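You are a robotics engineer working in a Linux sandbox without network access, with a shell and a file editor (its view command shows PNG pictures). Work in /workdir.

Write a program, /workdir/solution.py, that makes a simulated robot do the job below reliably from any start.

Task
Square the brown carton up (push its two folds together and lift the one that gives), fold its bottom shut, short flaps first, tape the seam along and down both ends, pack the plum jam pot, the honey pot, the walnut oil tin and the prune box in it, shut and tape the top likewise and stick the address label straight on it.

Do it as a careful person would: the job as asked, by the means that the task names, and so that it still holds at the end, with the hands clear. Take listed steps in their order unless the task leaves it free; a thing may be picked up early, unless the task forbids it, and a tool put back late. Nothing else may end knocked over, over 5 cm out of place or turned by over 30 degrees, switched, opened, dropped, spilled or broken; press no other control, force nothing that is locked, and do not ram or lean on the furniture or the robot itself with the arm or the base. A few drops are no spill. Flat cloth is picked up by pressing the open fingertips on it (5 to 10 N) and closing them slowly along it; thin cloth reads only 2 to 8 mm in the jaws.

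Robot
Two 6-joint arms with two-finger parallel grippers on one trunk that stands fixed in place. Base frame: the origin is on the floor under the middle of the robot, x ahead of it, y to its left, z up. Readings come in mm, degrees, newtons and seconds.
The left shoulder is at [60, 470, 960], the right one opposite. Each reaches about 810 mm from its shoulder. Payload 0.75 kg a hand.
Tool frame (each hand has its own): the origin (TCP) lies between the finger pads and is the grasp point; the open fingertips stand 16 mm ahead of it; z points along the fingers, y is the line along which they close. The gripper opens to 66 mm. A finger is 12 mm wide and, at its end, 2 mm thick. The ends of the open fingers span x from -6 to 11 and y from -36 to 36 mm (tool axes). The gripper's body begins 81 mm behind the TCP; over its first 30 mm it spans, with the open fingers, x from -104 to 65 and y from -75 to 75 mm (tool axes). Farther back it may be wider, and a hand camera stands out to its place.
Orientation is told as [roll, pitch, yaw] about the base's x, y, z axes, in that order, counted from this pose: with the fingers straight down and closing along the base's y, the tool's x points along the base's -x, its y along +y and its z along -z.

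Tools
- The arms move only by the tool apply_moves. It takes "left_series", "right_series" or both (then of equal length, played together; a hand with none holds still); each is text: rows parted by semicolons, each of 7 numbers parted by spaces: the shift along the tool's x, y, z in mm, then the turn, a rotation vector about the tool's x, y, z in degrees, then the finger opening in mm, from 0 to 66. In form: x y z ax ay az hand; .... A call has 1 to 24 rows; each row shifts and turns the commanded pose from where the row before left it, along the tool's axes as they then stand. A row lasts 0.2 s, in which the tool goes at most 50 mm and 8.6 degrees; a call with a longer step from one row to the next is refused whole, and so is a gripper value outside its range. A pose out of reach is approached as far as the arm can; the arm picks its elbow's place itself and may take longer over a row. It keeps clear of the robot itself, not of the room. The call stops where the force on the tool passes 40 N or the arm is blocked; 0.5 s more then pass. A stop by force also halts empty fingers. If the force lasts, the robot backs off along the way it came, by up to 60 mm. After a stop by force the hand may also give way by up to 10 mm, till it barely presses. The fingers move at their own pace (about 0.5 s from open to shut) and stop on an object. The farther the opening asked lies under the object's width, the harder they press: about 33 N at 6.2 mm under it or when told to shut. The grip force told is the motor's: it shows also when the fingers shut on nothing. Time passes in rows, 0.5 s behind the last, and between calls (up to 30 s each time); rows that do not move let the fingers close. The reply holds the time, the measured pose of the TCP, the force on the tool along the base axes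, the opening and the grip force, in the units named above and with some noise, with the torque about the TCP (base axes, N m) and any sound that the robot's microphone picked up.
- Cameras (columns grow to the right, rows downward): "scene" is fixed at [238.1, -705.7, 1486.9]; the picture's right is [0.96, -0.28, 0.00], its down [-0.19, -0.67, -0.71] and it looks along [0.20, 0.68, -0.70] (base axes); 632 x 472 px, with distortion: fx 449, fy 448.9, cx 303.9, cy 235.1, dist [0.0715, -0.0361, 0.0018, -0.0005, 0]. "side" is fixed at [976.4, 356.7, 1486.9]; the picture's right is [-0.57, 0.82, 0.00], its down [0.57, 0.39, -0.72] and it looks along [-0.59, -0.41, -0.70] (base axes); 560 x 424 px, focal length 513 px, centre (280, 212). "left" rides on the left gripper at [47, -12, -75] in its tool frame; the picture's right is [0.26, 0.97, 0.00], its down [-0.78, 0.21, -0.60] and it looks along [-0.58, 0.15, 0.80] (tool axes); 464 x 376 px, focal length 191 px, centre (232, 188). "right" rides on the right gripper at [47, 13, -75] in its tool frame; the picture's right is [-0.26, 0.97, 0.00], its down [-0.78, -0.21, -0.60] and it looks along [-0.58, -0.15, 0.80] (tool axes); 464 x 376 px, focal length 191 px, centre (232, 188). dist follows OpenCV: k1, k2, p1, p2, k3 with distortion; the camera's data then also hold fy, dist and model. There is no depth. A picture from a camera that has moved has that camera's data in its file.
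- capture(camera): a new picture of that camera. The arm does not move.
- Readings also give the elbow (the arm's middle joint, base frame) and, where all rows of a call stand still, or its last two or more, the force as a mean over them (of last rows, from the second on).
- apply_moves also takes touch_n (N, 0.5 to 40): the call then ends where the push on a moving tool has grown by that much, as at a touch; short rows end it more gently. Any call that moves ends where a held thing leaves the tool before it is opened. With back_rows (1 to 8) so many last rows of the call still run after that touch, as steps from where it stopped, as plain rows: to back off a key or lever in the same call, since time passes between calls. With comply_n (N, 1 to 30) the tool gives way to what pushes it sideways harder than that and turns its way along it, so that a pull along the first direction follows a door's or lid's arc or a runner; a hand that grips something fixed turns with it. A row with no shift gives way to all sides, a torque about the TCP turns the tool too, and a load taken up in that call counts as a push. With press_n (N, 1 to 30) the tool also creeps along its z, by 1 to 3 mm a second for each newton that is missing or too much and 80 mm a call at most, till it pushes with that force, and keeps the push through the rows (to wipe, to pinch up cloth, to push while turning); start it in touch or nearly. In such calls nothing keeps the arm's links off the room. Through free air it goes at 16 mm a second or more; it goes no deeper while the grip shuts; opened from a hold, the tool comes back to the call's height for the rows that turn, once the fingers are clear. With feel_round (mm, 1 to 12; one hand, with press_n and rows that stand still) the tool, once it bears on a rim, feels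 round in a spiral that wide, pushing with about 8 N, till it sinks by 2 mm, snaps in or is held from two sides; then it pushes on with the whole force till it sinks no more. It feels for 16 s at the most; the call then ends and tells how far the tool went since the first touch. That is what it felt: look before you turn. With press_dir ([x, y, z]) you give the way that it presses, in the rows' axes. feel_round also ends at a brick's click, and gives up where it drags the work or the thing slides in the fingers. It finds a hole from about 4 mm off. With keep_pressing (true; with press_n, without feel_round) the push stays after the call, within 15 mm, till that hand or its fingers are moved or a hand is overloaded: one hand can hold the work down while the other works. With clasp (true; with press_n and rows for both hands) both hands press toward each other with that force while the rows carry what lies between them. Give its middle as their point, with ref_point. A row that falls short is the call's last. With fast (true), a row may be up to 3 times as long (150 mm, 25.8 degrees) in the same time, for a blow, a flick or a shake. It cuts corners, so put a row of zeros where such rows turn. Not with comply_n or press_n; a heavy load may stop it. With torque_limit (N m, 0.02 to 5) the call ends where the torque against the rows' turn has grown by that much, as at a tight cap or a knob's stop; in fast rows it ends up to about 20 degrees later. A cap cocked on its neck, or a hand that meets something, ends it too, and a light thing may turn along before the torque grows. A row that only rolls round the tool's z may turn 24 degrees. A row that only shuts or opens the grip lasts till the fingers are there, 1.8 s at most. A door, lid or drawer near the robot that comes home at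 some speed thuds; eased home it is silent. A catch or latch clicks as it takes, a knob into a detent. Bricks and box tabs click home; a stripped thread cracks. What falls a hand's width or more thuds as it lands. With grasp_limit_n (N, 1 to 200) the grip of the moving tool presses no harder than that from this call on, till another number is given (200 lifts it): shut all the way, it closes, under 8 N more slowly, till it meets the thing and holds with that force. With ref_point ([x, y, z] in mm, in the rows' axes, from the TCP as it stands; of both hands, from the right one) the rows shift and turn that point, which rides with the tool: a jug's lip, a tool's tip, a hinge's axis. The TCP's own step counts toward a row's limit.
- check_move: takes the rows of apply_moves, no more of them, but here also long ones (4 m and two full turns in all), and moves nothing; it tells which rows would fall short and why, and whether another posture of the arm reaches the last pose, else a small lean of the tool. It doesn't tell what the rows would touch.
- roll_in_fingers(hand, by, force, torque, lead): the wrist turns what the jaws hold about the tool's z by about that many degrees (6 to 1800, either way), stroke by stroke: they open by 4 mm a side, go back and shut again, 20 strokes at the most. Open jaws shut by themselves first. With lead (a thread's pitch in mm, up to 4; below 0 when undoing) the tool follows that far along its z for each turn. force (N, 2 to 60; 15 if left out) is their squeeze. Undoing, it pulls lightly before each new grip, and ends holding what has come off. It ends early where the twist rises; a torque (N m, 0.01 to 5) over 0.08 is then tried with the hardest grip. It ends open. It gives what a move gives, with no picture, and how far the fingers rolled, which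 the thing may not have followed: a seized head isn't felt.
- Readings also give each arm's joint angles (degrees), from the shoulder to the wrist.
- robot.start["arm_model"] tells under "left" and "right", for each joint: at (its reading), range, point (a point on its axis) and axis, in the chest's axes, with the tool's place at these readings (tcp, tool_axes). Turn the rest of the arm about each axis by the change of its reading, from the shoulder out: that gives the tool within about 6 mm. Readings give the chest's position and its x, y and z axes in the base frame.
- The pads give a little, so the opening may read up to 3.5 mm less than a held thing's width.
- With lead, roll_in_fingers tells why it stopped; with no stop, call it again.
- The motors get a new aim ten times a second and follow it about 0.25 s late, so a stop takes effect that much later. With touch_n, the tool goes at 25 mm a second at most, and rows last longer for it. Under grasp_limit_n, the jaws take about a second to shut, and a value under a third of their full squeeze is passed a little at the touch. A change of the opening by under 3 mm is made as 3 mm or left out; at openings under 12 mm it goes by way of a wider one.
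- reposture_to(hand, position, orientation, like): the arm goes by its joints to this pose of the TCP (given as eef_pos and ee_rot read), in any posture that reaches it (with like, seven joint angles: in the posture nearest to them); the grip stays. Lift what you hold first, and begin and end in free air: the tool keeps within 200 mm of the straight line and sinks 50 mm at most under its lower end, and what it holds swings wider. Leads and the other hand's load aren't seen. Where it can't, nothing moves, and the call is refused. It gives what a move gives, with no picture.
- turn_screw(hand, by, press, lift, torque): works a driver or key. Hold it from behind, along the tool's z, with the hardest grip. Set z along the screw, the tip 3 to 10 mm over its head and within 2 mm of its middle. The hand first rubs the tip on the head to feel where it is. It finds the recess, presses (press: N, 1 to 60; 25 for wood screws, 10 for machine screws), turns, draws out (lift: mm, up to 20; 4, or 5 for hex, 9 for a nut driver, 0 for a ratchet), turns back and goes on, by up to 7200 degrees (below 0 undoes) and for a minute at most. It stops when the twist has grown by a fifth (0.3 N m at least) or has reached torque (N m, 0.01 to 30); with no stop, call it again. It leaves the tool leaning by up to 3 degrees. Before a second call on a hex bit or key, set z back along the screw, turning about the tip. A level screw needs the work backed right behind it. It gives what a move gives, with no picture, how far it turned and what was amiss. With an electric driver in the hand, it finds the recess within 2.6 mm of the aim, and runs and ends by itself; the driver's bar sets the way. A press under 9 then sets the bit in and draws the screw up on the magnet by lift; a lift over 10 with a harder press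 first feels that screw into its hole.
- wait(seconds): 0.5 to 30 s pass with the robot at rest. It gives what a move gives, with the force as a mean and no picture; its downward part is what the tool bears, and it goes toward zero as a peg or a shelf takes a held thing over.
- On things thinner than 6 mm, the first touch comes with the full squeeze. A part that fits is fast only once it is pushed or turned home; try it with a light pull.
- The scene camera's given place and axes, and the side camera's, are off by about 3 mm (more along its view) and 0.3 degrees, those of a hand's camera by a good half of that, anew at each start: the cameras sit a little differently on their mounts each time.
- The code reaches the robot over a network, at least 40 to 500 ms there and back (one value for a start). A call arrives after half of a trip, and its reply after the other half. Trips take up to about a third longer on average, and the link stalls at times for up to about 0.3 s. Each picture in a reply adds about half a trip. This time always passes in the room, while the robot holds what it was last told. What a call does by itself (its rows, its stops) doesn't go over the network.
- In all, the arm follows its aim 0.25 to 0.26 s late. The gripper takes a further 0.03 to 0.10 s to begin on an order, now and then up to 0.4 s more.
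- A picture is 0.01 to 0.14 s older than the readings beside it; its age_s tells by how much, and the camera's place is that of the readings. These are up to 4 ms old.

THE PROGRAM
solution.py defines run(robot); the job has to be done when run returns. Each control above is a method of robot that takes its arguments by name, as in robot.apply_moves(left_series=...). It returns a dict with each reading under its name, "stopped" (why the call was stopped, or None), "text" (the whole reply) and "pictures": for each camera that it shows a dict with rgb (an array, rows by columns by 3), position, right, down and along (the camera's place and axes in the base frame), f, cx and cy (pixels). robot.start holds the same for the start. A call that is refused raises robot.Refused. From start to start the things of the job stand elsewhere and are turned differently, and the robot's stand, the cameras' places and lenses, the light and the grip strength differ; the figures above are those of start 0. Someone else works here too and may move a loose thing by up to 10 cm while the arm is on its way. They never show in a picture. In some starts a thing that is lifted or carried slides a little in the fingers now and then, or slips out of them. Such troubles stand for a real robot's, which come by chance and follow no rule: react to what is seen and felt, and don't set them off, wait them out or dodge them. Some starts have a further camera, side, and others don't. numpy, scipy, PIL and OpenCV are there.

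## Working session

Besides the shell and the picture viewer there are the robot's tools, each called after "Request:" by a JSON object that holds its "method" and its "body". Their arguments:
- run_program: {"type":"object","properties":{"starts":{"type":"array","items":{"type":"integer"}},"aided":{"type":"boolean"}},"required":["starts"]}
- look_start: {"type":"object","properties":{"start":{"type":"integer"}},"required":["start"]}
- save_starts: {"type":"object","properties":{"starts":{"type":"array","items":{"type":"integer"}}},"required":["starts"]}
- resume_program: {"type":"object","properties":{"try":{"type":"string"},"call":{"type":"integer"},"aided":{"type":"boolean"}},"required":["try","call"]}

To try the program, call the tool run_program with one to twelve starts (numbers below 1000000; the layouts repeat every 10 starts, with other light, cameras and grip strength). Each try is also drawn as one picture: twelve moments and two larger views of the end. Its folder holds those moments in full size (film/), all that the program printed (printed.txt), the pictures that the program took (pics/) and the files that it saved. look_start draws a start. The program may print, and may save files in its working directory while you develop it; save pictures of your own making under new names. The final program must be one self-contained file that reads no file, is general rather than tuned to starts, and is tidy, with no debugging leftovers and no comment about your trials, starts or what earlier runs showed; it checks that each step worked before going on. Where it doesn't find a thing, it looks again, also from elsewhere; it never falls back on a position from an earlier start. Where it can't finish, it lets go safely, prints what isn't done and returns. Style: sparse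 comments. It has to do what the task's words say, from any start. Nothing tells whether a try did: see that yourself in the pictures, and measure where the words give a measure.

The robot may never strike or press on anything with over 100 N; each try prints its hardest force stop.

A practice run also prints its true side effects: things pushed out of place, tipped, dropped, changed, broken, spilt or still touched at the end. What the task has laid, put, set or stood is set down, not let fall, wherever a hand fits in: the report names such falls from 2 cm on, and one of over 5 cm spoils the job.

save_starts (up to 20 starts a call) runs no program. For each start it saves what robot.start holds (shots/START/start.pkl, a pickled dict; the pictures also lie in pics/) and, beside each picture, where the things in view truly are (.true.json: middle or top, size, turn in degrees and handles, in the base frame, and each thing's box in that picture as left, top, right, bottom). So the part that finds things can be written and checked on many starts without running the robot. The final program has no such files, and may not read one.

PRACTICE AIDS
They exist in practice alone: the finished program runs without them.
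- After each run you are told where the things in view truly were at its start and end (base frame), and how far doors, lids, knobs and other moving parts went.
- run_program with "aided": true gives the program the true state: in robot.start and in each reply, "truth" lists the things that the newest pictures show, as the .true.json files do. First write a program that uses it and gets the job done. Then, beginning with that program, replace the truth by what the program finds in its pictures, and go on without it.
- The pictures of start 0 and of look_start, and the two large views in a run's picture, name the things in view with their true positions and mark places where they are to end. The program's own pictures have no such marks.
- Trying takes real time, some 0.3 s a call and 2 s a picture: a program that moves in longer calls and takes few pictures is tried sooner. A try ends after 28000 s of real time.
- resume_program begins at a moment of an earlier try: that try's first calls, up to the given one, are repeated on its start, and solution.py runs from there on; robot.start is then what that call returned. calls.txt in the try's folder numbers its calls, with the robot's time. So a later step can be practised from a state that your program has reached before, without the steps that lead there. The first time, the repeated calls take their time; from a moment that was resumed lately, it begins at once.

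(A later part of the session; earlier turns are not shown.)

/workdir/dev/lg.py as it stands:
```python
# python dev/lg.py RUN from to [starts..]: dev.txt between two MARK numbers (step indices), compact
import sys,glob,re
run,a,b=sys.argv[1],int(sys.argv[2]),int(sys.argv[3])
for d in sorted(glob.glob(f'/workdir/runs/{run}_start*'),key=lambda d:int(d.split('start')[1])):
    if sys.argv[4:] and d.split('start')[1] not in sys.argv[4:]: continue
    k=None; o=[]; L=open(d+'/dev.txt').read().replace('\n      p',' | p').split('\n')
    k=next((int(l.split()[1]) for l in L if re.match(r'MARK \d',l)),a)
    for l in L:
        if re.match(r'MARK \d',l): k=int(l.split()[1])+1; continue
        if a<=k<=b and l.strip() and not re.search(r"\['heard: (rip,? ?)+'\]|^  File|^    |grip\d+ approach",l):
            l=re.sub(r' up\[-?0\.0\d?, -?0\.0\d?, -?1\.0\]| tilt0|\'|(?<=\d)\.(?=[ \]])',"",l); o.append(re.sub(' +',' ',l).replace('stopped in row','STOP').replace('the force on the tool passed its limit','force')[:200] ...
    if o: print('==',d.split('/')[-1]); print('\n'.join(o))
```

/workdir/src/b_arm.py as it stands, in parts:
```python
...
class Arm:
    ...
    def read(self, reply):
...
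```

```bash
cd /workdir; sed -n '/MARK - take_gun 735/,$p' runs/090_start68/dev.txt | cut -c1-260 | head -60; ls runs/090_start68/v078* runs/090_start68/v079* runs/090_start68/v077*; cat dev/fl.py
```

```text
MARK - take_gun 735
S740 find:130 tape gun [651.3  77.  769. ] 96 err[0.8, -2.1, 0.0] yaw-0.0
S745 close_in:144 tape gun [650.3  78.8 769. ] 96 err[-0.2, -0.3, 0.0] yaw-0.4
   grip751 take_gun:59 l w22.7
MARK - run_tape 752
H757 tape_near_end:90 [183.1  33.1  -0. ] g-39.3 w21.6 roller[-148.     2.9  -40.2] TRUE [185.   36.2   1.6] [ -9.1 -38.9   4.1] roller[-148.1   11.2  -42.3]
  >> 762 None ['heard: rip']
  >> 764 None ['heard: snap, rip']
  >> 765 None ['heard: snap, rip']
  >> 767 None ['heard: rip']
H770 tape_near_end:95 [184.   32.9   0.3] g-40.6 w22.3 roller[-110.4   -2.8   14.1] TRUE [184.9  36.1   0.1] [  3.6 -41.4   2.7] roller[-118.9   -6.9   10.5]
  >> 773 None ['heard: rip']
  >> 774 None ['heard: rip']
H776 tape_near_end:98 [184.5  33.    1.5] g-40.3 w21.6 roller[-72.2   2.6  15.7] TRUE [185.2  36.2   0.9] [  0.1 -40.8   1.1] roller[-72.2   0.5  14.4]
  >> 778 None ['heard: rip']
  >> 779 None ['heard: rip']
  >> 780 None ['heard: rip']
  >> 781 None ['heard: rip']
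  >> 782 None ['heard: rip']
  >> 783 None ['heard: rip']
   grip784 approach:106 r w0.0
L789 tape_far_end:104 q0.45/0.50 n70 err[44.1, -34.7, 0.2] yaw-0.5 tilt0 sh-2.4  worst60 BAD
      p[391.5  29.5 792.3] az49.9 up[-0.0, -0.0, 1.0] sh88 ft=90 fb=90 bt=90 bb=90 lt=90 lb=90 rt=90 rb=90
H790 tape_far_end:105 [184.2  33.1   1.2] g-39.6 w21.6 roller[78.2 57.5 15.7] TRUE [185.   36.   -0.5] [  0.2 -40.3   1.2] roller[76.9 53.4 14.6]
H805 tape_far_end:111 [185.   32.5   0.7] g-39.9 w21.6 roller[ 68.8   8.5 -28.4] TRUE [183.3  34.3   0.3] [ -0.5 -40.3  -0.5] roller[ 72.2   7.  -31. ]
  >> 806 None ['heard: snap']
MARK - return_gun 807
H808 return_gun:122 [184.5  32.5   1.6] g-40.7 w21.6 roller[178.6  -2.5  57.5] TRUE [184.5  34.8  -0.3] [ -0.3 -40.    0. ] roller[180.3  -1.9  55.6]
S817 return_gun:130 tape gun [636.8  79.6 769. ] 93 err[0.7, -2.2, 0.0] yaw0.1
L827 come_to_ends:59 q0.16/0.64 n95 err[-1.5, -1.1, 0.3] yaw0.4 tilt0 sh0.1  worst2 
      p[358.5  -5.7 792.2] az39.3 up[0.0, -0.0, 1.0] sh88 ft=90 fb=90 bt=90 bb=90 lt=90 lb=90 rt=90 rb=90
L834 come_to_ends:59 q0.61 n73 err[-0.8, -0.7, 0.2] yaw-0.0 tilt0 sh-0.1  worst1 
      p[358.5  -5.4 792.3] az39.2 up[0.0, 0.0, 1.0] sh88 ft=90 fb=90 bt=90 bb=90 lt=90 lb=90 rt=90 rb=90
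TAPED834 False [[0.52, 0.43], [0.45, 0.74], [0.71, 0.67], [0.01], [0.69]]
MARK - press_seam 835
MARK - slide 835
L841 come_to_ends:59 q0.57 n68 err[-1.1, -1.0, 0.2] yaw0.0 tilt0 sh0.0  worst2 
      p[358.5  -5.4 792.3] az39.2 up[0.0, 0.0, 1.0] sh88 ft=90 fb=90 bt=90 bb=90 lt=90 lb=90 rt=90 rb=90
  >> 842 None ["right hand out of reach, approached as far as the arm can: row 2 (row 2: the arm would meet the robot's body; "]
  >> 843 None ["right hand out of reach, approached as far as the arm can: row 2 (row 2: the arm would meet the robot's body; "]
  >> 844 None ["right hand out of reach, approached as far as the arm can: row 1 (row 1: the arm would meet the robot's body; "]
  >> 845 None ["right hand out of reach, approached as far as the arm can: row 2 (row 2: the arm would meet the robot's body; "]
  >> 846 None ["right hand out of reach, approached as far as the arm can: row 3 (row 3: the arm would meet the robot's body; "]
  >> 847 None ["right hand out of reach, approached as far as the arm can: row 4 (row 4: the arm would meet the robot's body; "]
  >> 848 None ["right hand out of reach, approached as far as the arm can: row 4 (row 4: the arm would meet the robot's body; "]
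  >> 849 None ["right hand out of reach, approached as far as the arm can: row 5 (row 5: the arm would meet the robot's body; "]
   bear849 slide:88 227
   bear850 unclasp:70 296
   bear851 unclasp:71 378
L855 centre:97 q0.15/0.37 n51 err[72.6, 97.1, -19.0] yaw10.9 tilt11 sh0.0  worst150 BAD
      p[324.4 -69.1 811.5] az41.0 up[0.13, 0.13, 0.98] sh88 ft=90 fb=90 bt=90 bb=90 lt=90 lb=90 rt=90 rb=90
AGAIN874 centre:98 UNSEEN q0.38/0.38/0.38 n37 err[73.9, 98.5, -19.4] yaw10.8 tilt11 sh0.0  worst152 BAD
      p[323.1 -70.5 811.9] az41.1 up[0.13, 0.14, 0.98] sh88 ft=90 fb=90 bt=90 bb=90 lt=90 lb=90 rt=90 rb=90
FAILED tape the top at 874: Failure('the carton is not to be seen')   File "/workdir/src/j_turn.py", line 98, in centre
    self.look_again(self.carton)
    ~~~~~~~~~~~~~~~^^^^^^^^^^^^^
  File "/workdir/dev/job.py", line 53, in look_again
    def look_again(s,*g): return s.watched('AGAIN',g[0],lambda:Job.look_again(s,*g))
                                 ~~~~~~~~~^^^^^^^^^^^^^^^^^^^^^^^^^^^^^^^^^^^^^^^^^^
  File "/workdir/dev/job.py", line 50, in watched
runs/090_start68/v0770.pkl
runs/090_start68/v0776.pkl
runs/090_start68/v0786.pkl
runs/090_start68/v0787.pkl
runs/090_start68/v0788.pkl
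runs/090_start68/v0789.pkl
runs/090_start68/v0790.pkl
# python dev/fl.py RUN_startN from to: per call tip, error to aim, force, q2, width of both arms
import sys
exec(open('/workdir/dev/load.py').read())
run,a,c=sys.argv[1],int(sys.argv[2]),int(sys.argv[3]); which=sys.argv[4] if len(sys.argv)>4 else 'lr'
f=sorted(_g.glob(f'/workdir/runs/{run}/state_*.pkl')); b=Watch.resume(None,run,int(f[0].split('_')[-1][:-4])) if f else Watch.resume(None,*sys.argv[5].split('/'))
I=lambda v:' '.join(f'{x:4.0f}' for x in v)
for n,t,st,arms in read_log(run+'/../'+run):
    if a<=n<=c: print(n,'S' if st else ' ',' | '.join(f"{I(A.pose_at(q)@TIP)} e{I(A.pose_at(q).p-A.pose_at(aq).p)} r{norm(to_rotvec(A.pose_at(q).R@A.pose_at(aq).R.T)):3.0f} f{I(F)} q{I(q[[1,2,4]])} w{w:4.1f}" for A,(q,aq,F,T,w) in zip(b.arms,arms) if A.name[0] in which))
```

```bash
cd /workdir; cat dev/vs.py; cat src/c_edges.py; python dev/vs.py 0.8 2 090_start68/789o
```

```text
# python dev/vs.py scale cols RUN_startN/n[,n..][:cams] ... -> tmp/a.png ; shows the views of the look that ends at call n (or view n itself), o suffix = overlay fit
import sys
exec(open('/workdir/dev/load.py').read())
sc,cols=float(sys.argv[1]),int(sys.argv[2]); ims=[]
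for a in sys.argv[3:]:
    a,_,cams=a.partition(':'); run,ns=a.split('/')
    for n in ns.split(','):
        ov=n.endswith('o'); n=int(n.rstrip('o')); f=f'/workdir/runs/{run}/look{n:04d}.pkl'; d=pickle.load(open(f,'rb')) if os.path.exists(f) else dict(views=[n])
        for k in d['views']:
            v=load_view(f'/workdir/runs/{run}/v{k:04d}.pkl')
            if cams and v.name not in cams: continue
            im=overlay(v,uc(d['fit']).edges(uc(d['guess'])),uc(d['fit']).boxes()) if ov else v.rgb[:,:,::-1].copy()
            if not v.arm:
                c=np.clip(v.project(vec(420,20,830)).astype(int),(170,138),np.array(im.shape[1::-1])-(170,138)); im=cv2.resize(im[c[1]-138:c[1]+138,c[0]-170:c[0]+170],(464,376),interpolation=cv2.INTER_CUBIC)
            cv2.putText(im,f"{run.replace('_start','/')} {k} {v.name}",(3,14),0,0.5,(255,255,0)); ims.append(im)
tile(ims,cols,scale=sc)
def ramp(value, low, high):
    return np.clip((value - low) / (high - low), 0, 1)


def tones(rgb):
    """Logarithms of brightness, red over green and green over blue."""
    red, green, blue = np.moveaxis(np.log(rgb[..., :3] + 12.0), -1, 0)
    return green, red - green, green - blue


# How much a colour looks like that of a thing, from its tones.
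COLOURS = {'card': lambda light, red, yellow: ramp(red, 0.13, 0.24) * ramp(yellow, 0.25, 0.38) * ramp(red - yellow, 0.2, 0.05),
           'plum': lambda light, red, yellow: ramp(red - yellow, 0.1, 0.4) * ramp(yellow, 0.3, 0.1) * ramp(light, 4.7, 4.2),
           'honey': lambda light, red, yellow: ramp(yellow - red, 0.45, 0.8) * ramp(red, 0.1, 0.25),
           'green': lambda light, red, yellow: ramp(red, -0.02, -0.14) * ramp(yellow, 0.25, 0.4),
           'blue': lambda light, red, yellow: ramp(yellow, 0.02, -0.15) * ramp(red, 0.25, 0.1),
           'red': lambda light, red, yellow: ramp(red - yellow, 0.08, 0.25) * ramp(red, 0.25, 0.4),
           'white': lambda light, red, yellow: ramp(light, 4.5, 4.9) * ramp(yellow, 0.32, 0.22) * ramp(red, 0.3, 0.2),
           'any': lambda light, red, yellow: np.ones_like(light)}


def outline(corners, step=18):
    """Pieces of a convex polygon's border: middle, half length and the way to its inside."""
    pieces = []
    for a, b in zip(corners, np.roll(corners, -1, 0)):
        count = int(np.ceil(norm(b - a) / step))
        inward = np.mean(corners, 0) - a
        inward = unit(inward - unit(b - a) * (inward @ unit(b - a)))
        pieces += [(a + (b - a) * (k + 0.5) / count, (b - a) / count / 2, inward) for k in range(count)]
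    return np.array(pieces)


def rectangle(length, width, centre=0 * Z, step=18):
    return outline(centre + vec((1, 1, 0), (-1, 1, 0), (-1, -1, 0), (1, -1, 0)) * (length / 2, width / 2, 0), step)


def circle(radius, centre=0 * Z, count=24):
    return outline(np.array([centre + radius * heading(angle) for angle in np.arange(count) * 360 / count]), radius)


def cuboid(size, centre):
    """Edges and box of a block."""
    faces = [rectangle(*size[:2], centre + side * size[2] / 2 * Z) for side in (1, -1)]
    return np.vstack(faces), [(Pose(centre), size / 2)]


def placed(pose, edges):
    return edges @ pose.R.T + vec(1, 0, 0)[:, None] * pose.p


def hidden(points, eye, boxes):
    """Which of the points lie behind one of the boxes."""
    covered = np.zeros(len(points), bool)
    for frame, half in boxes:
        origin, ends = frame.inv @ eye, frame.inv @ (points + 4 * unit(eye - points))
        crossings = (vec(-1, 1)[:, None, None] * (half - 1) - origin) / (ends - origin + 1e-9)
        covered |= np.maximum(crossings.min(0).max(1), 0) < np.minimum(crossings.max(0).min(1), 1)
    return covered


def probe(view, edges, boxes, colour, reach):
    """Looks across the edges that are in sight for steps in colour.

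    Gives their indices, the direction across each, the size of a pixel there, the offsets tried and the evidence at these."""
    middle, along, inward = edges.transpose(1, 0, 2)
    ray = middle - view.pose.p
    across, pixel = np.cross(unit(ray), along), np.abs(ray @ view.pose.R[:, 2]) / view.lens[0, 0]
    seen = (norm(across) > pixel) & (view.sample(view.image, middle[None])[0, :, 3] > 0)
    seen[seen] = ~hidden(middle[seen], view.pose.p, boxes)
    if not seen.any():
        return None
    across = unit(across[seen] * np.copysign(1, (across * inward).sum(1))[seen, None])
    middle, along, pixel = middle[seen], along[seen], pixel[seen]
    step = np.maximum(reach / 24, 0.45 * pixel)
    offsets, gap = step[:, None] * np.arange(-24, 25), np.maximum(1.2 * pixel, step)[:, None]
    sides = []
    for shift in (offsets + gap, offsets - gap, offsets + 2.2 * gap):
        line = middle[:, None] + shift[..., None] * across[:, None]
        sides.append(np.mean([view.sample(view.image, line + share * along[:, None]) for share in (-0.75, -0.25, 0.25, 0.75)], 0))
    contrast = sum((gain * (inner - outer)) ** 2 for gain, inner, outer in zip((5, 18, 10), tones(sides[0]), tones(sides[1])))
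    peak = contrast >= ndimage.maximum_filter1d(contrast, 3, axis=1)
    evidence = peak * contrast / (contrast + 1) * (0.15 + 0.85 * COLOURS[colour](*tones(sides[2])))
    usable = np.minimum(sides[0][..., 3], sides[1][..., 3]) > 250
    return np.flatnonzero(seen), across, pixel, offsets, np.where(usable, evidence, 0), usable


class Match:
    """Fits a shape to the edges in pictures. shape(values) gives its edges and its boxes; values start from zero."""

    def __init__(self, views, shape, spread, colour='any', slack=1.5):
        self.views, self.shape, self.spread, self.colour = views, shape, np.array(spread, float), colour
        self.slack = slack
        self.centre = self.values = np.zeros(len(spread))
        self.random = np.random.default_rng(0)
        self.score, self.quality, self.support, self.doubt = 0.0, 0.0, 0.0, self.spread

    def measure(self, reach):
        edges, boxes = self.shape(self.values)
        slopes = np.stack([(self.shape(self.values + 0.1 * step)[0] - edges)[:, 0] / 0.1 for step in np.eye(len(self.values))], -1)
        found = [each for view in self.views for each in [probe(view, edges, boxes, self.colour, reach)] if each]
        if not found:
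            return False
        index, across, self.pixel, self.offsets, self.evidence, self.usable = map(np.concatenate, zip(*found))
        self.slopes = np.einsum('ni,nik->nk', across, slopes[index])
        return True

    def search(self, reach, blur, share=1.0):
        """Takes the best of many random changes. Returns its score."""
        if not self.measure(reach):
            return 0.0
        width = (blur + self.pixel)[:, None, None]
        nearness = np.maximum(1 - ((self.offsets[:, :, None] - self.offsets[:, None]) / width) ** 2, 0)
        scores = np.where(self.usable, (self.evidence[:, None] * nearness).max(2), 0.3)
        scores[:, [0, -1]] = 0.15
        step, rows, best = self.offsets[:, 25], np.arange(len(scores)), np.zeros(len(self.values))
        for stage in range(8):
            changed = self.random.random((500, len(best))) < (np.arange(len(best)) < 3 if stage < 2 else 0.35)
            tries = best + changed * self.random.normal(size=changed.shape) * self.spread * share * (1.2 if stage < 4 else 0.4)
            tries[0] = best
            cells = np.clip(np.rint(tries @ self.slopes.T / step) + 24, 0, 48).astype(int)
            total = scores[rows, cells].sum(1) - 0.6 * (((self.values + tries - self.centre) / self.spread) ** 2).sum(1)
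            best = tries[total.argmax()]
        self.values = self.values + best
        return total.max() - 0.3 * len(rows)

    def polish(self, blur):
        if not self.measure(6):
            return
        change = np.zeros(len(self.values))
        for width in np.linspace(2 * blur, blur, 5):
            misses = self.offsets - (self.slopes @ change)[:, None]
            pulls = self.evidence ** 2 * np.exp(-0.5 * (misses / (width + 0.6 * self.pixel[:, None])) ** 2)
            trust = pulls.sum(1) / (pulls.sum(1) + 0.1)
            weights = trust / (self.slack + self.pixel) ** 2
            normal = (self.slopes.T * weights) @ self.slopes + np.diag(self.spread ** -2)
            wanted = (pulls * misses).sum(1) / (pulls.sum(1) + 1e-9)
            change += np.linalg.solve(normal, self.slopes.T @ (weights * wanted) - (self.values + change - self.centre) / self.spread ** 2)
        self.values, self.doubt = self.values + change, np.sqrt(np.linalg.inv(normal).diagonal())
        self.support = trust.sum()
        self.quality = self.support / (len(trust) + 3)

    def fit(self, starts=None):
        """Searches round each start, which sets the first values, and refines the most promising."""
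        tried = []
        for start in [[]] if starts is None else starts:
            self.centre = self.values = np.r_[start, np.zeros(len(self.spread) - len(start))]
            tried.append((self.search(34, 5), self.centre, self.values))
        refined = []
        for _, self.centre, self.values in sorted(tried, key=lambda each: -each[0])[:3]:
            self.search(24, 4, 0.6)
            refined.append((self.search(12, 2.5, 0.3), self.centre, self.values))
        self.score, self.centre, self.values = max(refined, key=lambda each: each[0])
        for blur in (1.2, 0.8):
            self.polish(blur)
        return self


def spots(views, colour, height, region, size, count=4):
    """Places on a level plane where the pictures agree on a patch of this colour and about this size."""
    grid = block(*region, (height, height), step=2)
    grid = grid.reshape(-1, (grid[:, 0] == grid[0, 0]).sum(), 3)
    votes, weights = 0.0, 0.05
    for view in views:
        seen, ray = view.sample(view.image, grid), grid - view.pose.p
        weight = (seen[..., 3] > 250) * (ray[..., 2] / norm(ray)) ** 2 * 250 / norm(ray)
        votes, weights = votes + weight * COLOURS[colour](*tones(seen)), weights + weight
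    inner, outer = (ndimage.gaussian_filter(votes / weights, size * share / 2) for share in (0.3, 0.9))
    score = inner - outer
    peaks = np.argwhere((score == ndimage.maximum_filter(score, 15)) & (score > 0.06))
    return [grid[i, j] for i, j in sorted(peaks, key=lambda peak: -score[tuple(peak)])[:count]]
```

View /workdir/tmp/a.png

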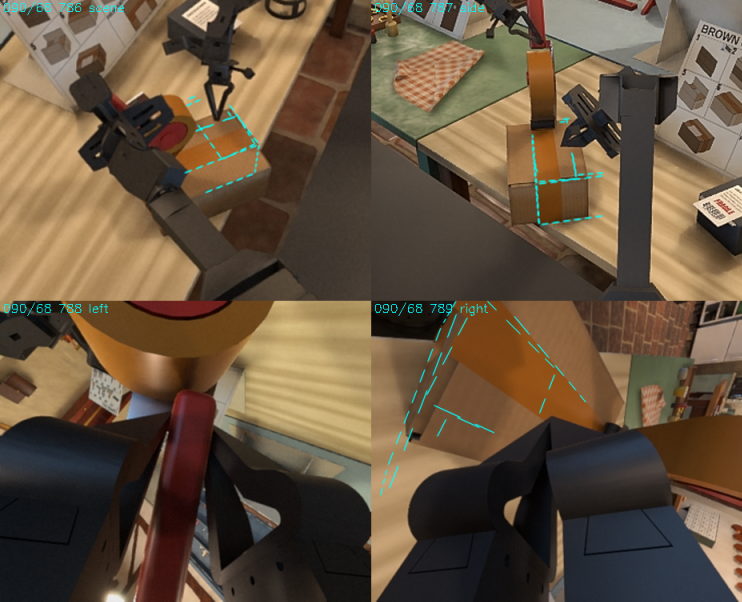

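```bash
cd /workdir; grep -hE "^L[0-9]+ .* q[0-9.]+/" runs/090_start*/dev.txt runs/088_start*/dev.txt runs/086_start48/dev.txt | cut -c1-150 | sort -k2,2 | head -80; echo; grep -hE "^L[0-9]+ tape_far_end" runs/090_start*/dev.txt runs/088_start*/dev.txt | cut -c1-110
```

```text
L1125 centre:79 q0.32/0.69 n145 err[-1.7, -0.1, 0.3] yaw0.3 tilt0 sh0.1  worst2 
L1147 centre:79 q0.30/0.68 n143 err[-2.1, -0.2, 0.3] yaw0.5 tilt0 sh0.6  worst3 
L540 centre:79 q0.21/0.57 n186 err[-2.2, 0.1, -0.1] yaw0.1 tilt0 sh-0.5  worst4 
L563 centre:79 q0.21/0.57 n186 err[-1.9, 0.3, -0.0] yaw0.0 tilt0 sh-0.3  worst4 
L631 centre:79 q0.20/0.56 n184 err[-2.2, 0.6, -0.1] yaw0.2 tilt0 sh-0.1  worst4 
L655 centre:79 q0.23/0.57 n191 err[-1.6, 0.0, -0.2] yaw0.1 tilt0 sh-0.4  worst4 
L715 centre:79 q0.23/0.56 n188 err[-1.9, 0.3, -0.1] yaw0.2 tilt0 sh-0.3  worst4 
L739 centre:79 q0.24/0.56 n187 err[-2.1, 0.4, -0.1] yaw0.2 tilt0 sh-0.4  worst4 
L855 centre:97 q0.15/0.37 n51 err[72.6, 97.1, -19.0] yaw10.9 tilt11 sh0.0  worst150 BAD
L423 come_to_ends:52 q0.12/0.23 n38 err[86.9, -143.0, 7.5] yaw-56.8 tilt16 sh-1.3 {'bb': 69, 'rb': 5} worst303 BAD
L426 come_to_ends:52 q0.12/0.24 n43 err[110.7, -121.3, 9.7] yaw-51.5 tilt19 sh-1.9 {'fb': 83, 'bb': 74, 'lb': 11, 'rb': 9} worst334 BAD
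L813 come_to_ends:52 q0.44/0.57 n102 err[-0.3, -1.8, 0.1] yaw-0.0 tilt0 sh-0.4  worst3 
L827 come_to_ends:59 q0.16/0.64 n95 err[-1.5, -1.1, 0.3] yaw0.4 tilt0 sh0.1  worst2 
L696 fold_first_flap:116 q0.42/0.42 n47 err[-1.3, -0.0, 0.2] yaw0.0 tilt0 sh0.3  worst5 
L298 fold_first_flap:121 q0.39/0.40 n81 err[22.2, -11.7, 0.4] yaw-1.4 tilt0 sh0.4 {'bt': 8, 'bb': 26} worst38 BAD
L317 fold_second_flap:130 q0.14/0.21 n34 err[67.4, -42.4, 0.9] yaw-9.5 tilt13 sh-1.6 {'fb': 14, 'bb': 42} worst118 BAD
L320 fold_second_flap:130 q0.17/0.27 n73 err[60.6, -23.9, 0.0] yaw-14.4 tilt6 sh-2.1 {'fb': 75, 'bb': 69, 'lb': 8, 'rb': 8} worst175 BAD
L329 hold_seam:143 q0.22/0.38 n82 err[86.5, -33.0, 7.1] yaw-26.5 tilt9 sh-1.2 {'fb': 48, 'bb': 72, 'rb': 5} worst190 BAD
L332 hold_seam:143 q0.17/0.34 n89 err[106.1, -39.1, 8.4] yaw-29.1 tilt16 sh-2.1 {'fb': 83, 'bb': 70, 'lb': 8, 'rb': 8} worst270 BAD
L170 open_sleeve:126 q0.38/0.38 n95 err[14.1, -12.3, -22.8] yaw6.5 tilt12 sh0.4 {'bb': -21, 'rb': 6} worst64 BAD
L178 open_sleeve:128 q0.33/0.33 n92 err[9.6, -11.3, -20.5] yaw6.2 tilt11 sh0.9 {'bb': -21, 'rb': 6} worst58 BAD
L456 roll_over:101 q0.42/0.42 n65 err[-0.7, -0.8, 0.1] yaw-0.5 tilt0 sh-0.2  worst3 
L452 roll_over:120 q0.42/0.42 n64 err[-1.1, -0.5, 0.1] yaw-0.1 tilt0 sh-0.4  worst2 
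L469 spread:56 q0.44/0.44 n60 err[1.8, -1.2, 0.1] yaw-1.2 tilt0 sh-0.4  worst6 
L493 spread:56 q0.42/0.42 n88 err[-0.2, -1.2, 0.2] yaw-0.1 tilt0 sh-0.1  worst3 
L510 spread:61 q0.28/0.54 n129 err[-1.1, -2.0, -0.0] yaw0.5 tilt0 sh0.9  worst4 
L510 spread:61 q0.28/0.55 n112 err[-0.8, 0.0, 0.0] yaw0.1 tilt0 sh0.6  worst3 
L211 squeeze:159 q0.44/0.44 n96 err[0.7, 0.9, 1.3] yaw0.4 tilt1 sh-0.6 {'rb': 6} worst11 BAD
L188 stand_up:147 q0.43/0.44 n97 err[0.5, -0.1, -1.1] yaw-0.1 tilt1 sh0.6 {'rb': 6} worst7 
L189 stand_up:147 q0.44/0.44 n108 err[3.1, -3.9, -1.6] yaw-0.5 tilt1 sh0.6 {'bb': 14, 'rb': 6} worst13 BAD
L192 take_flap:37 q0.43/0.43 n89 err[-0.5, -0.2, -1.1] yaw1.0 tilt1 sh-0.5 {'bb': 5, 'rb': 5} worst9 
L193 take_flap:37 q0.44/0.44 n91 err[-0.7, -0.2, -1.1] yaw1.4 tilt1 sh-0.7 {'bb': 7, 'rb': 5} worst10 BAD
L194 take_flap:37 q0.38/0.38 n78 err[0.2, -0.1, -1.2] yaw-0.2 tilt1 sh0.1 {'rb': 6} worst6 
L195 take_flap:37 q0.39/0.39 n88 err[-0.3, -1.5, -2.1] yaw1.4 tilt2 sh-0.7 {'bb': 16, 'rb': 6} worst17 BAD
L193 take_flap:38 q0.44/0.44 n108 err[0.5, -0.7, -0.5] yaw0.7 tilt1 sh-0.6 {'rb': 6} worst9 BAD
L385 tape_far_end:104 q0.08/0.07 n11 err[85.3, -144.1, 7.0] yaw-57.8 tilt16 sh-1.3 {'fb': 49, 'bb': 69, 'rb': 5} worst304 BAD
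L386 tape_far_end:104 q0.42/0.42 n87 err[-0.3, 0.5, 0.3] yaw0.0 tilt0 sh0.4  worst1 
L388 tape_far_end:104 q0.13/0.36 n77 err[110.0, -121.3, 9.6] yaw-52.0 tilt19 sh-1.9 {'fb': 83, 'bb': 73, 'lb': 10, 'rb': 9} worst334 BAD
L388 tape_far_end:104 q0.36/0.36 n59 err[-1.5, 1.0, 0.2] yaw0.7 tilt0 sh0.3  worst4 
L388 tape_far_end:104 q0.43/0.43 n91 err[0.4, 0.2, 0.2] yaw-0.4 tilt0 sh0.5  worst2 
L388 tape_far_end:104 q0.45/0.45 n90 err[0.2, -0.4, 0.2] yaw-0.0 tilt0 sh-0.4  worst2 
L389 tape_far_end:104 q0.42/0.42 n102 err[-0.3, 0.7, 0.2] yaw0.5 tilt0 sh-0.2  worst3 
L391 tape_far_end:104 q0.42/0.42 n104 err[-0.2, 0.3, 0.2] yaw0.3 tilt0 sh-0.3  worst1 
L789 tape_far_end:104 q0.45/0.50 n70 err[44.1, -34.7, 0.2] yaw-0.5 tilt0 sh-2.4  worst60 BAD
L791 tape_far_end:104 q0.45/0.45 n78 err[-0.5, -0.9, 0.3] yaw-0.5 tilt0 sh-1.1  worst3 
L828 tape_far_end:104 q0.44/0.44 n74 err[-0.6, 0.4, 0.3] yaw-0.3 tilt0 sh-1.2  worst3 

L384 tape_far_end:104 q0.55 n105 err[-0.2, 0.9, 0.1] yaw0.1 tilt0 sh-0.8  worst2 
L806 tape_far_end:104 q0.54 n78 err[-0.3, 1.1, 0.2] yaw0.3 tilt0 sh0.3  worst2 
L385 tape_far_end:104 q0.48 n113 err[-1.0, 0.5, 0.2] yaw0.8 tilt0 sh-0.6  worst3 
L786 tape_far_end:104 q0.51 n108 err[-1.1, -0.0, 0.3] yaw0.6 tilt0 sh0.5  worst2 
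L388 tape_far_end:104 q0.36/0.36 n59 err[-1.5, 1.0, 0.2] yaw0.7 tilt0 sh0.3  worst4 
L388 tape_far_end:104 q0.58 n135 err[-1.1, 0.5, 0.2] yaw-0.3 tilt0 sh0.8  worst3 
L786 tape_far_end:104 q0.52 n93 err[-1.1, -0.2, 0.3] yaw-0.1 tilt0 sh-1.5  worst4 
L388 tape_far_end:104 q0.47 n95 err[-0.3, -0.0, 0.2] yaw0.3 tilt0 sh0.2  worst2 
L791 tape_far_end:104 q0.45/0.45 n78 err[-0.5, -0.9, 0.3] yaw-0.5 tilt0 sh-1.1  worst3 
L388 tape_far_end:104 q0.45/0.45 n90 err[0.2, -0.4, 0.2] yaw-0.0 tilt0 sh-0.4  worst2 
L789 tape_far_end:104 q0.45/0.50 n70 err[44.1, -34.7, 0.2] yaw-0.5 tilt0 sh-2.4  worst60 BAD
L391 tape_far_end:104 q0.42/0.42 n104 err[-0.2, 0.3, 0.2] yaw0.3 tilt0 sh-0.3  worst1 
L789 tape_far_end:104 q0.47 n97 err[-1.1, 0.0, 0.3] yaw0.1 tilt0 sh-0.5  worst2 
L386 tape_far_end:104 q0.42/0.42 n87 err[-0.3, 0.5, 0.3] yaw0.0 tilt0 sh0.4  worst1 
L828 tape_far_end:104 q0.44/0.44 n74 err[-0.6, 0.4, 0.3] yaw-0.3 tilt0 sh-1.2  worst3 
L386 tape_far_end:104 q0.54 n103 err[-0.3, 0.5, 0.2] yaw0.1 tilt0 sh0.2  worst1 
L857 tape_far_end:104 q0.54 n81 err[-0.8, 0.3, 0.3] yaw0.2 tilt0 sh-0.7  worst2 
L386 tape_far_end:104 q0.48 n81 err[-0.9, -0.0, 0.2] yaw0.3 tilt0 sh-0.2  worst2 
L790 tape_far_end:104 q0.48 n66 err[-1.3, -0.7, 0.3] yaw-0.4 tilt0 sh-1.0  worst3 
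L384 tape_far_end:104 q0.52 n91 err[-0.5, 0.7, 0.1] yaw-0.1 tilt0 sh0.4  worst2 
L388 tape_far_end:104 q0.48 n120 err[0.2, -0.3, 0.2] yaw-0.1 tilt0 sh0.2  worst1 
L785 tape_far_end:104 q0.54 n118 err[-0.3, -0.8, 0.3] yaw-0.6 tilt0 sh-1.1  worst3 
L388 tape_far_end:104 q0.53 n106 err[-0.5, 0.3, 0.2] yaw0.0 tilt0 sh0.3  worst1 
L839 tape_far_end:104 q0.52 n78 err[-0.6, 0.1, 0.2] yaw-0.3 tilt0 sh-1.4  worst3 
L383 tape_far_end:104 q0.57 n110 err[0.3, 1.1, 0.2] yaw0.1 tilt0 sh-0.7  worst2 
L384 tape_far_end:104 q0.68 n130 err[-0.6, 0.3, 0.2] yaw0.0 tilt0 sh-0.4  worst1 
L778 tape_far_end:104 q0.61 n95 err[-0.8, -1.0, 0.3] yaw-0.0 tilt0 sh-0.8  worst3 
L387 tape_far_end:104 q0.48 n109 err[-0.9, 1.0, 0.2] yaw0.5 tilt0 sh-0.5  worst2 
L388 tape_far_end:104 q0.13/0.36 n77 err[110.0, -121.3, 9.6] yaw-52.0 tilt19 sh-1.9 {'fb': 83, 'bb': 73, 'lb':
L387 tape_far_end:104 q0.59 n135 err[-1.5, 0.4, 0.2] yaw-0.0 tilt0 sh1.0  worst3 
L391 tape_far_end:104 q0.49 n83 err[-0.9, 0.6, 0.2] yaw-0.1 tilt0 sh-0.1  worst2 
L790 tape_far_end:104 q0.54 n68 err[-0.3, -0.2, 0.3] yaw0.0 tilt0 sh0.0  worst1 
L388 tape_far_end:104 q0.48 n95 err[-0.5, 0.0, 0.2] yaw0.3 tilt0 sh-0.2  worst1 
L389 tape_far_end:104 q0.42/0.42 n102 err[-0.3, 0.7, 0.2] yaw0.5 tilt0 sh-0.2  worst3 
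L388 tape_far_end:104 q0.43/0.43 n91 err[0.4, 0.2, 0.2] yaw-0.4 tilt0 sh0.5  worst2 
L1061 tape_far_end:104 q0.52 n98 err[-0.3, 0.3, 0.3] yaw-0.5 tilt0 sh-1.5  worst3 
L385 tape_far_end:104 q0.08/0.07 n11 err[85.3, -144.1, 7.0] yaw-57.8 tilt16 sh-1.3 {'fb': 49, 'bb': 69, 'rb': 
```

```bash
cd /workdir; python dev/lg.py 090 7 7 77 | cut -c1-220 | tail -40; sed -n '/MARK - take_gun 7/,$p' runs/090_start77/dev.txt | grep -E "heard|FAILED|File" | cut -c1-200
```

```text
== 090_start77
MARK - take_gun 732
S737 find:130 tape gun [641.4 75.1 769 ] 96 err[0.3, -0.7, 0.0] yaw0.4
S742 close_in:144 tape gun [641.7 75.8 769 ] 95 err[0.7, 0.1, 0.0] yaw-0.1
 grip747 take_gun:59 l w21.8
MARK - run_tape 748
H753 tape_near_end:90 [189.1 34.4 5.1] g-31.5 w21.8 roller[-144.4 33.5 -44.4] TRUE [190.2 34.4 1.7] [ 1.7 -34.4 -1.4] roller[-141.6 19.4 -46.9]
H766 tape_near_end:95 [190.2 33.5 6.7] g-30.9 w22.4 roller[-110.1 6.1 14.9] TRUE [192.7 34.9 2.3] [ -0.7 -33.2 4 ] roller[-120.4 -5 9.3]
H772 tape_near_end:98 [191 33.8 7.1] g-29.8 w21.8 roller[-70.2 4.3 17.8] TRUE [193.6 34.6 2.7] [ 0.1 -32.9 0.9] roller[-72.7 -10.6 14.5]
 >> 777 None [heard: snap, rip]
L785 tape_far_end:104 q0.54 n118 err[-0.3, -0.8, 0.3] yaw-0.6 sh-1.1 worst3 | p[392 29.9 792.2] az49.4 sh87 ft=90 fb=90 bt=90 bb=90 lt=90 lb=90 rt=90 rb=90
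H786 tape_far_end:105 [190.3 32.3 7.4] g-29.1 w21.8 roller[83.4 1.2 17.1] TRUE [193 34.1 1.9] [ 1.1 -32.5 0.8] roller[ 80.6 -16.4 15 ]
 >> 797 None [heard: snap, rip]
 >> 800 None [heard: snap, rip]
H801 tape_far_end:111 [191.9 32 5 ] g-28.2 w23.3 roller[112 2.7 -30.2] TRUE [193.1 32.8 1.5] [ -0.4 -30 -7.9] roller[128 -7.2 -51.9]
 >> 802 None [heard: snap]
MARK - return_gun 803
H804 return_gun:122 [191.4 32 5.9] g-27.7 w23.3 roller[176 3.6 58.5] TRUE [191.7 33 1.8] [ -0 -30.1 -8.2] roller[197.8 -9.9 41.7]
S813 return_gun:130 tape gun [637.6 77.3 769 ] 97 err[3.3, -1.6, 0.0] yaw0.8
L823 come_to_ends:59 q0.69 n114 err[-0.3, -0.5, 0.3] yaw-0.1 sh-0.3 worst1 | p[392 29.9 792.2] az49.4 sh87 ft=90 fb=90 bt=90 bb=90 lt=90 lb=90 rt=90 rb=90
TAPED827 False [[0.72, -0.19, 0.77, 0.5, 0.67], [0.2, -0.14, 0.47, 0.17], [0.02, -0.0, 0.0, 0.0], [0.35, 0.54], [0.78]]
MARK - press_seam 828
L832 press_seam:145 q0.70 n95 err[0.0, 0.0, 0.3] yaw-0.2 sh-0.9 worst2 | p[392 29.9 792.2] az49.4 sh87 ft=90 fb=90 bt=90 bb=90 lt=90 lb=90 rt=90 rb=90
FAILED tape the top at 832: Failure(the right arm finds no way to [435 69 914]) File "/workdir/dev/job.py", line 130, in main
  >> 758 None ['heard: rip']
  >> 761 None ['heard: rip']
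  >> 763 None ['heard: rip']
  >> 770 None ['heard: rip']
  >> 774 None ['heard: rip']
  >> 777 None ['heard: snap, rip']
  >> 778 None ['heard: rip, rip']
  >> 797 None ['heard: snap, rip']
  >> 799 None ['heard: rip']
  >> 800 None ['heard: snap, rip']
  >> 802 None ['heard: snap']
FAILED tape the top at 832: Failure('the right arm finds no way to [435.  69. 914.]')   File "/workdir/dev/job.py", line 130, in main
  File "/workdir/src/i_tape.py", line 155, in tape
  File "/workdir/dev/job.py", line 99, in f
  File "/workdir/src/i_tape.py", line 146, in press_seam
  File "/workdir/src/e_travel.py", line 108, in approach
  File "/workdir/src/e_travel.py", line 101, in travel
```

```bash
cd /workdir; python dev/vs.py 0.8 3 090_start77/753,766,772,785,823:left,side,scene; python dev/fl.py 090_start77 754 802 l
```

```text
754    283 -125  967 e   2    0   -6 r  2 f   4  -22   -7 q  32   78   41 w21.8
755    282 -125  970 e   2    1   -7 r  3 f   3   -9  -11 q  31   78   41 w21.8
756    282 -125  973 e   3    1   -6 r  2 f   2   -3  -13 q  31   78   42 w21.8
757    285 -118  974 e  -1   -1   -5 r  2 f   2  -22   -7 q  30   80   41 w21.8
758    287 -114  975 e  -5   -2   -4 r  2 f   0  -24   -6 q  29   82   40 w21.8
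759    299 -111  973 e   5    3   -4 r  3 f  -7   12   -5 q  29   81   40 w22.7
760    300 -110  974 e   7   -1   -5 r  4 f  -1  -21   -6 q  29   81   40 w23.1
761    302 -104  992 e  11    4   -0 r  4 f  -1  -11  -10 q  27   82   41 w23.5
762    302 -101 1000 e  11    4   -2 r  4 f  -2   -8  -13 q  26   81   41 w23.8
763    302 -101 1011 e  13    6   -3 r  4 f  -2   -8  -13 q  26   80   43 w23.8
764    302 -101 1021 e  12    5   -3 r  4 f  -1   -6  -13 q  25   78   44 w23.8
765    294 -104 1032 e   3    1    0 r  3 f   0   -3  -12 q  24   78   43 w22.4
767    307  -99 1040 e   7    3   -2 r  4 f   4  -22   -4 q  23   79   41 w21.8
768    313  -89 1042 e   6    2   -4 r  3 f   4  -21   -4 q  21   81   39 w21.8
769    321  -77 1041 e   3    3   -3 r  2 f   5  -18    1 q  18   86   35 w21.8
770    328  -73 1040 e   4    4   -1 r  2 f   4  -14    5 q  18   86   34 w21.8
771    336  -63 1041 e   4    4   -1 r  3 f   3  -10    2 q  17   88   33 w21.8
773    337  -62 1039 e   5    6   -2 r  3 f   1   -7    1 q  17   88   33 w21.8
774    361  -37 1042 e   6    5   -0 r  3 f   3  -14    5 q  14   93   27 w21.8
775    378  -18 1042 e   7    5   -2 r  3 f   4  -13    2 q  12   96   23 w21.8
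776    395    4 1042 e   6    5   -1 r  3 f   4  -11    3 q  10   99   20 w21.8
777    425   39 1044 e   6    6   -1 r  3 f   6  -11    3 q   7  102   12 w21.8
778    460   81 1043 e   4    6    1 r  3 f   4   -4    2 q   6  105   12 w21.8
779    491  112 1038 e   5    5   -1 r  1 f  -7    2    6 q   8  105   20 w21.8
780    490  112 1038 e   5    5   -1 r  1 f  -6    2    7 q   8  105   20 w21.8
781    490  112 1038 e   5    5   -1 r  1 f  -5    2    7 q   8  105   20 w21.8
787    490  111 1038 e   5    4   -1 r  1 f  -4    0    6 q   8  104   20 w21.8
788    490  111 1038 e   5    4   -1 r  1 f  -3    1    7 q   8  104   20 w21.8
789    490  111 1038 e   5    4   -1 r  1 f  -4    0    6 q   8  104   20 w21.8
790    511  135 1031 e   4    3   -2 r  1 f  -7    1    5 q  10  104   27 w21.8
791    532  160 1022 e   5    6   -2 r  1 f -10    2    4 q  13  103   34 w21.8
792    559  192 1002 e   7   10   -5 r  1 f -11    2   -4 q  19  100   45 w21.8
793    576  209  978 e   2    4   -6 r  1 f -13    2   -2 q  26   97   53 w21.8
794    584  218  957 e   1    3   -5 r  1 f -10    1   -0 q  30   96   57 w21.8
795    585  219  955 e   5    6   -3 r  1 f   5    1    1 q  31   96   57 w21.8
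796    584  217  954 e   0    0   -2 r  2 f -10    5   -2 q  31   95   58 w22.0
797    580  212  953 e  -2   -3   -5 r  3 f  18    3  -10 q  31   96   58 w23.1
798    579  213  944 e  -2   -3   -4 r  4 f   2    5   -0 q  32   96   58 w23.3
799    579  212  932 e  -2   -3   -4 r  4 f   6    5    2 q  33   96   58 w23.3
800    579  213  921 e  -2   -2   -5 r  4 f   6    5    1 q  35   97   58 w23.3
802    600  241 1041 e   1    2   -4 r  2 f   3   -1  -12 q  22   88   54 w23.3
```

View /workdir/tmp/a.png

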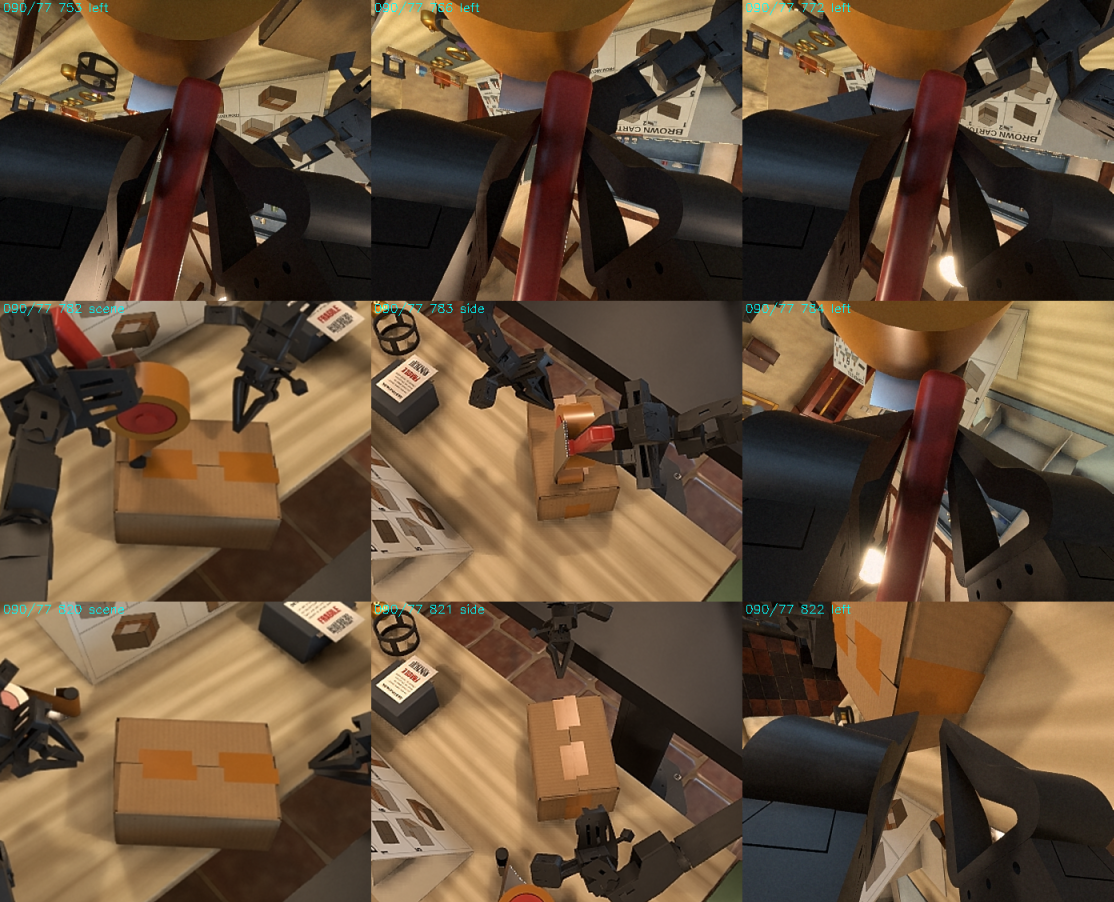

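```bash
cd /workdir; cat > tmp/snaps.py <<'E'
import glob,re,sys
for f in sorted(sum((glob.glob(f'/workdir/runs/{r}_start*/dev.txt') for r in sys.argv[1:]),[])):
    L=open(f).read().split('\n'); n0=None
    for l in L:
        m=re.match(r'MARK - run_tape (\d+)',l)
        if m: n0=int(m[1]); o=[]; H=[]
        if n0 is None: continue
        m=re.match(r'\s*>> (\d+) .*heard: ([a-z, ]+)',l)
        if m and 'snap' in m[2]: o.append(f"{int(m[1])-h0}{'!' if 'rip' in m[2] else ''}")
        m=re.match(r'H(\d+) (\S+) \[(.*?)\] g(\S+) w(\S+) roller\[(.*?)\](?: TRUE \[(.*?)\] \[(.*?)\] roller\[(.*?)\])?',l)
        if m:
            if not H: h0=int(m[1])
            if m[7]:
                v=lambda s:[float(x) for x in s.split()]
                H.append(f"{int(m[1])-h0}:g{float(m[4]):.0f}/{v(m[8])[1]:.0f} v{v(m[9])[1]:.0f}")
            else: H.append('?')
        m=re.match(r'TAPED\d+ (\w+) (.*)',l)
        if m: print(f.split('/')[-2][:3]+'/'+f.split('/')[-2][9:],m[1][0],'snaps',' '.join(o),'|',' '.join(H[:5])); n0=None
E
python tmp/snaps.py 088 090
```

```text
088/60 T snaps 50 | 0:g-38/-39 v3 14:g-39/-40 v-11 20:g-37/-39 v0 34:g-38/-38 v-7 49:g-37/-36 v7
088/60 T snaps 49 | 0:g-46/-47 v-26 13:g-48/-50 v-12 19:g-47/-49 v-1 33:g-47/-48 v-5 48:g-49/-49 v-2
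088/61 T snaps 49 | 0:g-41/-42 v-2 13:g-42/-42 v-4 19:g-42/-42 v-2 33:g-41/-42 v-4 48:g-41/-39 v6
088/62 T snaps 49 | 0:g-39/-41 v1 13:g-41/-42 v-15 19:g-40/-42 v2 33:g-40/-41 v-2 48:g-40/-38 v3
088/62 T snaps 7! 8! 49 | 0:g-40/-40 v3 13:g-41/-41 v-4 19:g-40/-41 v1 33:g-40/-41 v-5 48:g-42/-41 v-6
088/63 T snaps 49 | 0:g-39/-41 v-2 13:g-40/-41 v-13 19:g-39/-40 v-1 33:g-38/-40 v-4 48:g-38/-37 v5
088/65 T snaps 48 | 0:g-54/-54 v-41 12:g-54/-55 v-3 18:g-53/-54 v2 32:g-53/-54 v-2 47:g-54/-54 v0
088/66 T snaps 49 | 0:g-41/-41 v-3 13:g-41/-42 v-4 19:g-40/-41 v-2 33:g-40/-41 v-6 48:g-39/-38 v4
088/66 T snaps 47! 49 | 0:g-41/-41 v4 13:g-41/-41 v-1 19:g-40/-42 v-6 33:g-39/-41 v-6 48:g-40/-40 v-3
088/67 T snaps 49 | 0:g-36/-38 v10 13:g-38/-38 v-6 19:g-37/-38 v2 33:g-36/-37 v-3 48:g-35/-34 v8
088/69 T snaps 50 | 0:g-38/-40 v-2 14:g-39/-39 v-9 20:g-38/-39 v2 34:g-38/-39 v-8 49:g-39/-36 v6
088/70 T snaps 49 | 0:g-38/-38 v17 13:g-39/-41 v-9 19:g-38/-40 v-0 33:g-37/-39 v-3 48:g-36/-36 v6
088/70 F snaps 24 40 50 | 0:g-44/-45 v-26 14:g-43/-43 v-7 20:g-42/-43 v-1 34:g-43/-43 v-6 49:g-44/-45 v-8
090/61 T snaps 49 | 0:g-40/-41 v10 13:g-41/-43 v-13 19:g-41/-42 v-1 33:g-40/-40 v-4 48:g-38/-38 v9
090/61 T snaps 49 | 0:g-41/-42 v-4 13:g-41/-42 v3 19:g-40/-41 v1 33:g-40/-40 v-2 48:g-41/-41 v0
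090/63 T snaps 48 | 0:g-45/-46 v-20 12:g-45/-47 v-11 18:g-44/-45 v-1 32:g-43/-45 v-7 47:g-45/-44 v-1
090/63 T snaps 50! | 0:g-40/-41 v-5 14:g-40/-41 v-1 20:g-39/-40 v2 34:g-39/-40 v-7 49:g-41/-41 v-4
090/64 T snaps 47 | 0:g-53/-55 v-47 11:g-53/-54 v-1 17:g-52/-54 v1 31:g-51/-52 v-4 46:g-50/-50 v6
090/65 T snaps 48 | 0:g-51/-52 v-39 12:g-52/-54 v-12 18:g-51/-52 v1 32:g-51/-51 v-1 47:g-51/-51 v1
090/65 T snaps 48! | 0:g-50/-49 v-29 12:g-48/-49 v2 18:g-47/-49 v-0 32:g-46/-47 v-6 47:g-49/-48 v-5
090/67 T snaps 48 | 0:g-32/-34 v15 12:g-32/-33 v-7 18:g-30/-33 v-7 32:g-31/-32 v-15 47:g-32/-29 v4
090/67 T snaps 47! 49 | 0:g-36/-36 v8 13:g-35/-35 v2 19:g-34/-36 v-6 33:g-34/-35 v-8 48:g-36/-36 v-5
090/68 T snaps 49 | 0:g-24/-24 v54 13:g-23/-23 v6 19:g-23/-23 v0 33:g-24/-24 v-5 48:g-21/-22 v6
090/68 F snaps 7! 8! 49 | 0:g-39/-39 v11 13:g-41/-41 v-7 19:g-40/-41 v0 33:g-40/-40 v53 48:g-40/-40 v7
090/69 T snaps 49 | 0:g-41/-41 v2 13:g-41/-42 v-6 19:g-40/-41 v0 33:g-40/-40 v-5 48:g-42/-38 v4
090/69 T snaps 50 | 0:g-40/-41 v-5 14:g-40/-40 v-1 20:g-39/-41 v-6 34:g-39/-40 v-6 49:g-41/-40 v-4
090/70 T snaps 48 | 0:g-45/-47 v-18 12:g-47/-47 v-6 18:g-46/-47 v2 32:g-44/-46 v-0 47:g-43/-44 v6
090/70 T snaps 49 | 0:g-43/-42 v3 13:g-43/-44 v2 19:g-42/-43 v-0 33:g-41/-42 v1 48:g-41/-42 v-0
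090/72 T snaps 48 | 0:g-53/-54 v-49 12:g-53/-54 v-6 18:g-53/-53 v2 32:g-53/-53 v-1 47:g-55/-55 v-5
090/72 T snaps 49 | 0:g-40/-41 v-3 13:g-40/-41 v-6 19:g-40/-41 v-1 33:g-39/-40 v-4 48:g-41/-41 v-5
090/73 T snaps 49 | 0:g-40/-41 v-4 13:g-40/-40 v-2 19:g-39/-41 v-6 33:g-38/-39 v-5 48:g-38/-36 v5
090/73 T snaps 48! 50 | 0:g-41/-42 v-10 14:g-40/-41 v2 20:g-39/-40 v-0 34:g-39/-40 v-6 49:g-42/-41 v-4
090/75 T snaps 48 | 0:g-52/-52 v-26 12:g-52/-53 v-4 18:g-51/-52 v3 32:g-50/-51 v-0 47:g-51/-51 v3
090/77 T snaps 49 | 0:g-37/-40 v-2 13:g-36/-38 v-10 19:g-35/-38 v-14 33:g-36/-37 v-12 48:g-35/-34 v3
090/77 F snaps 24! 44! 47! 49 | 0:g-32/-34 v19 13:g-31/-33 v-5 19:g-30/-33 v-11 33:g-29/-32 v-16 48:g-28/-30 v-7
```

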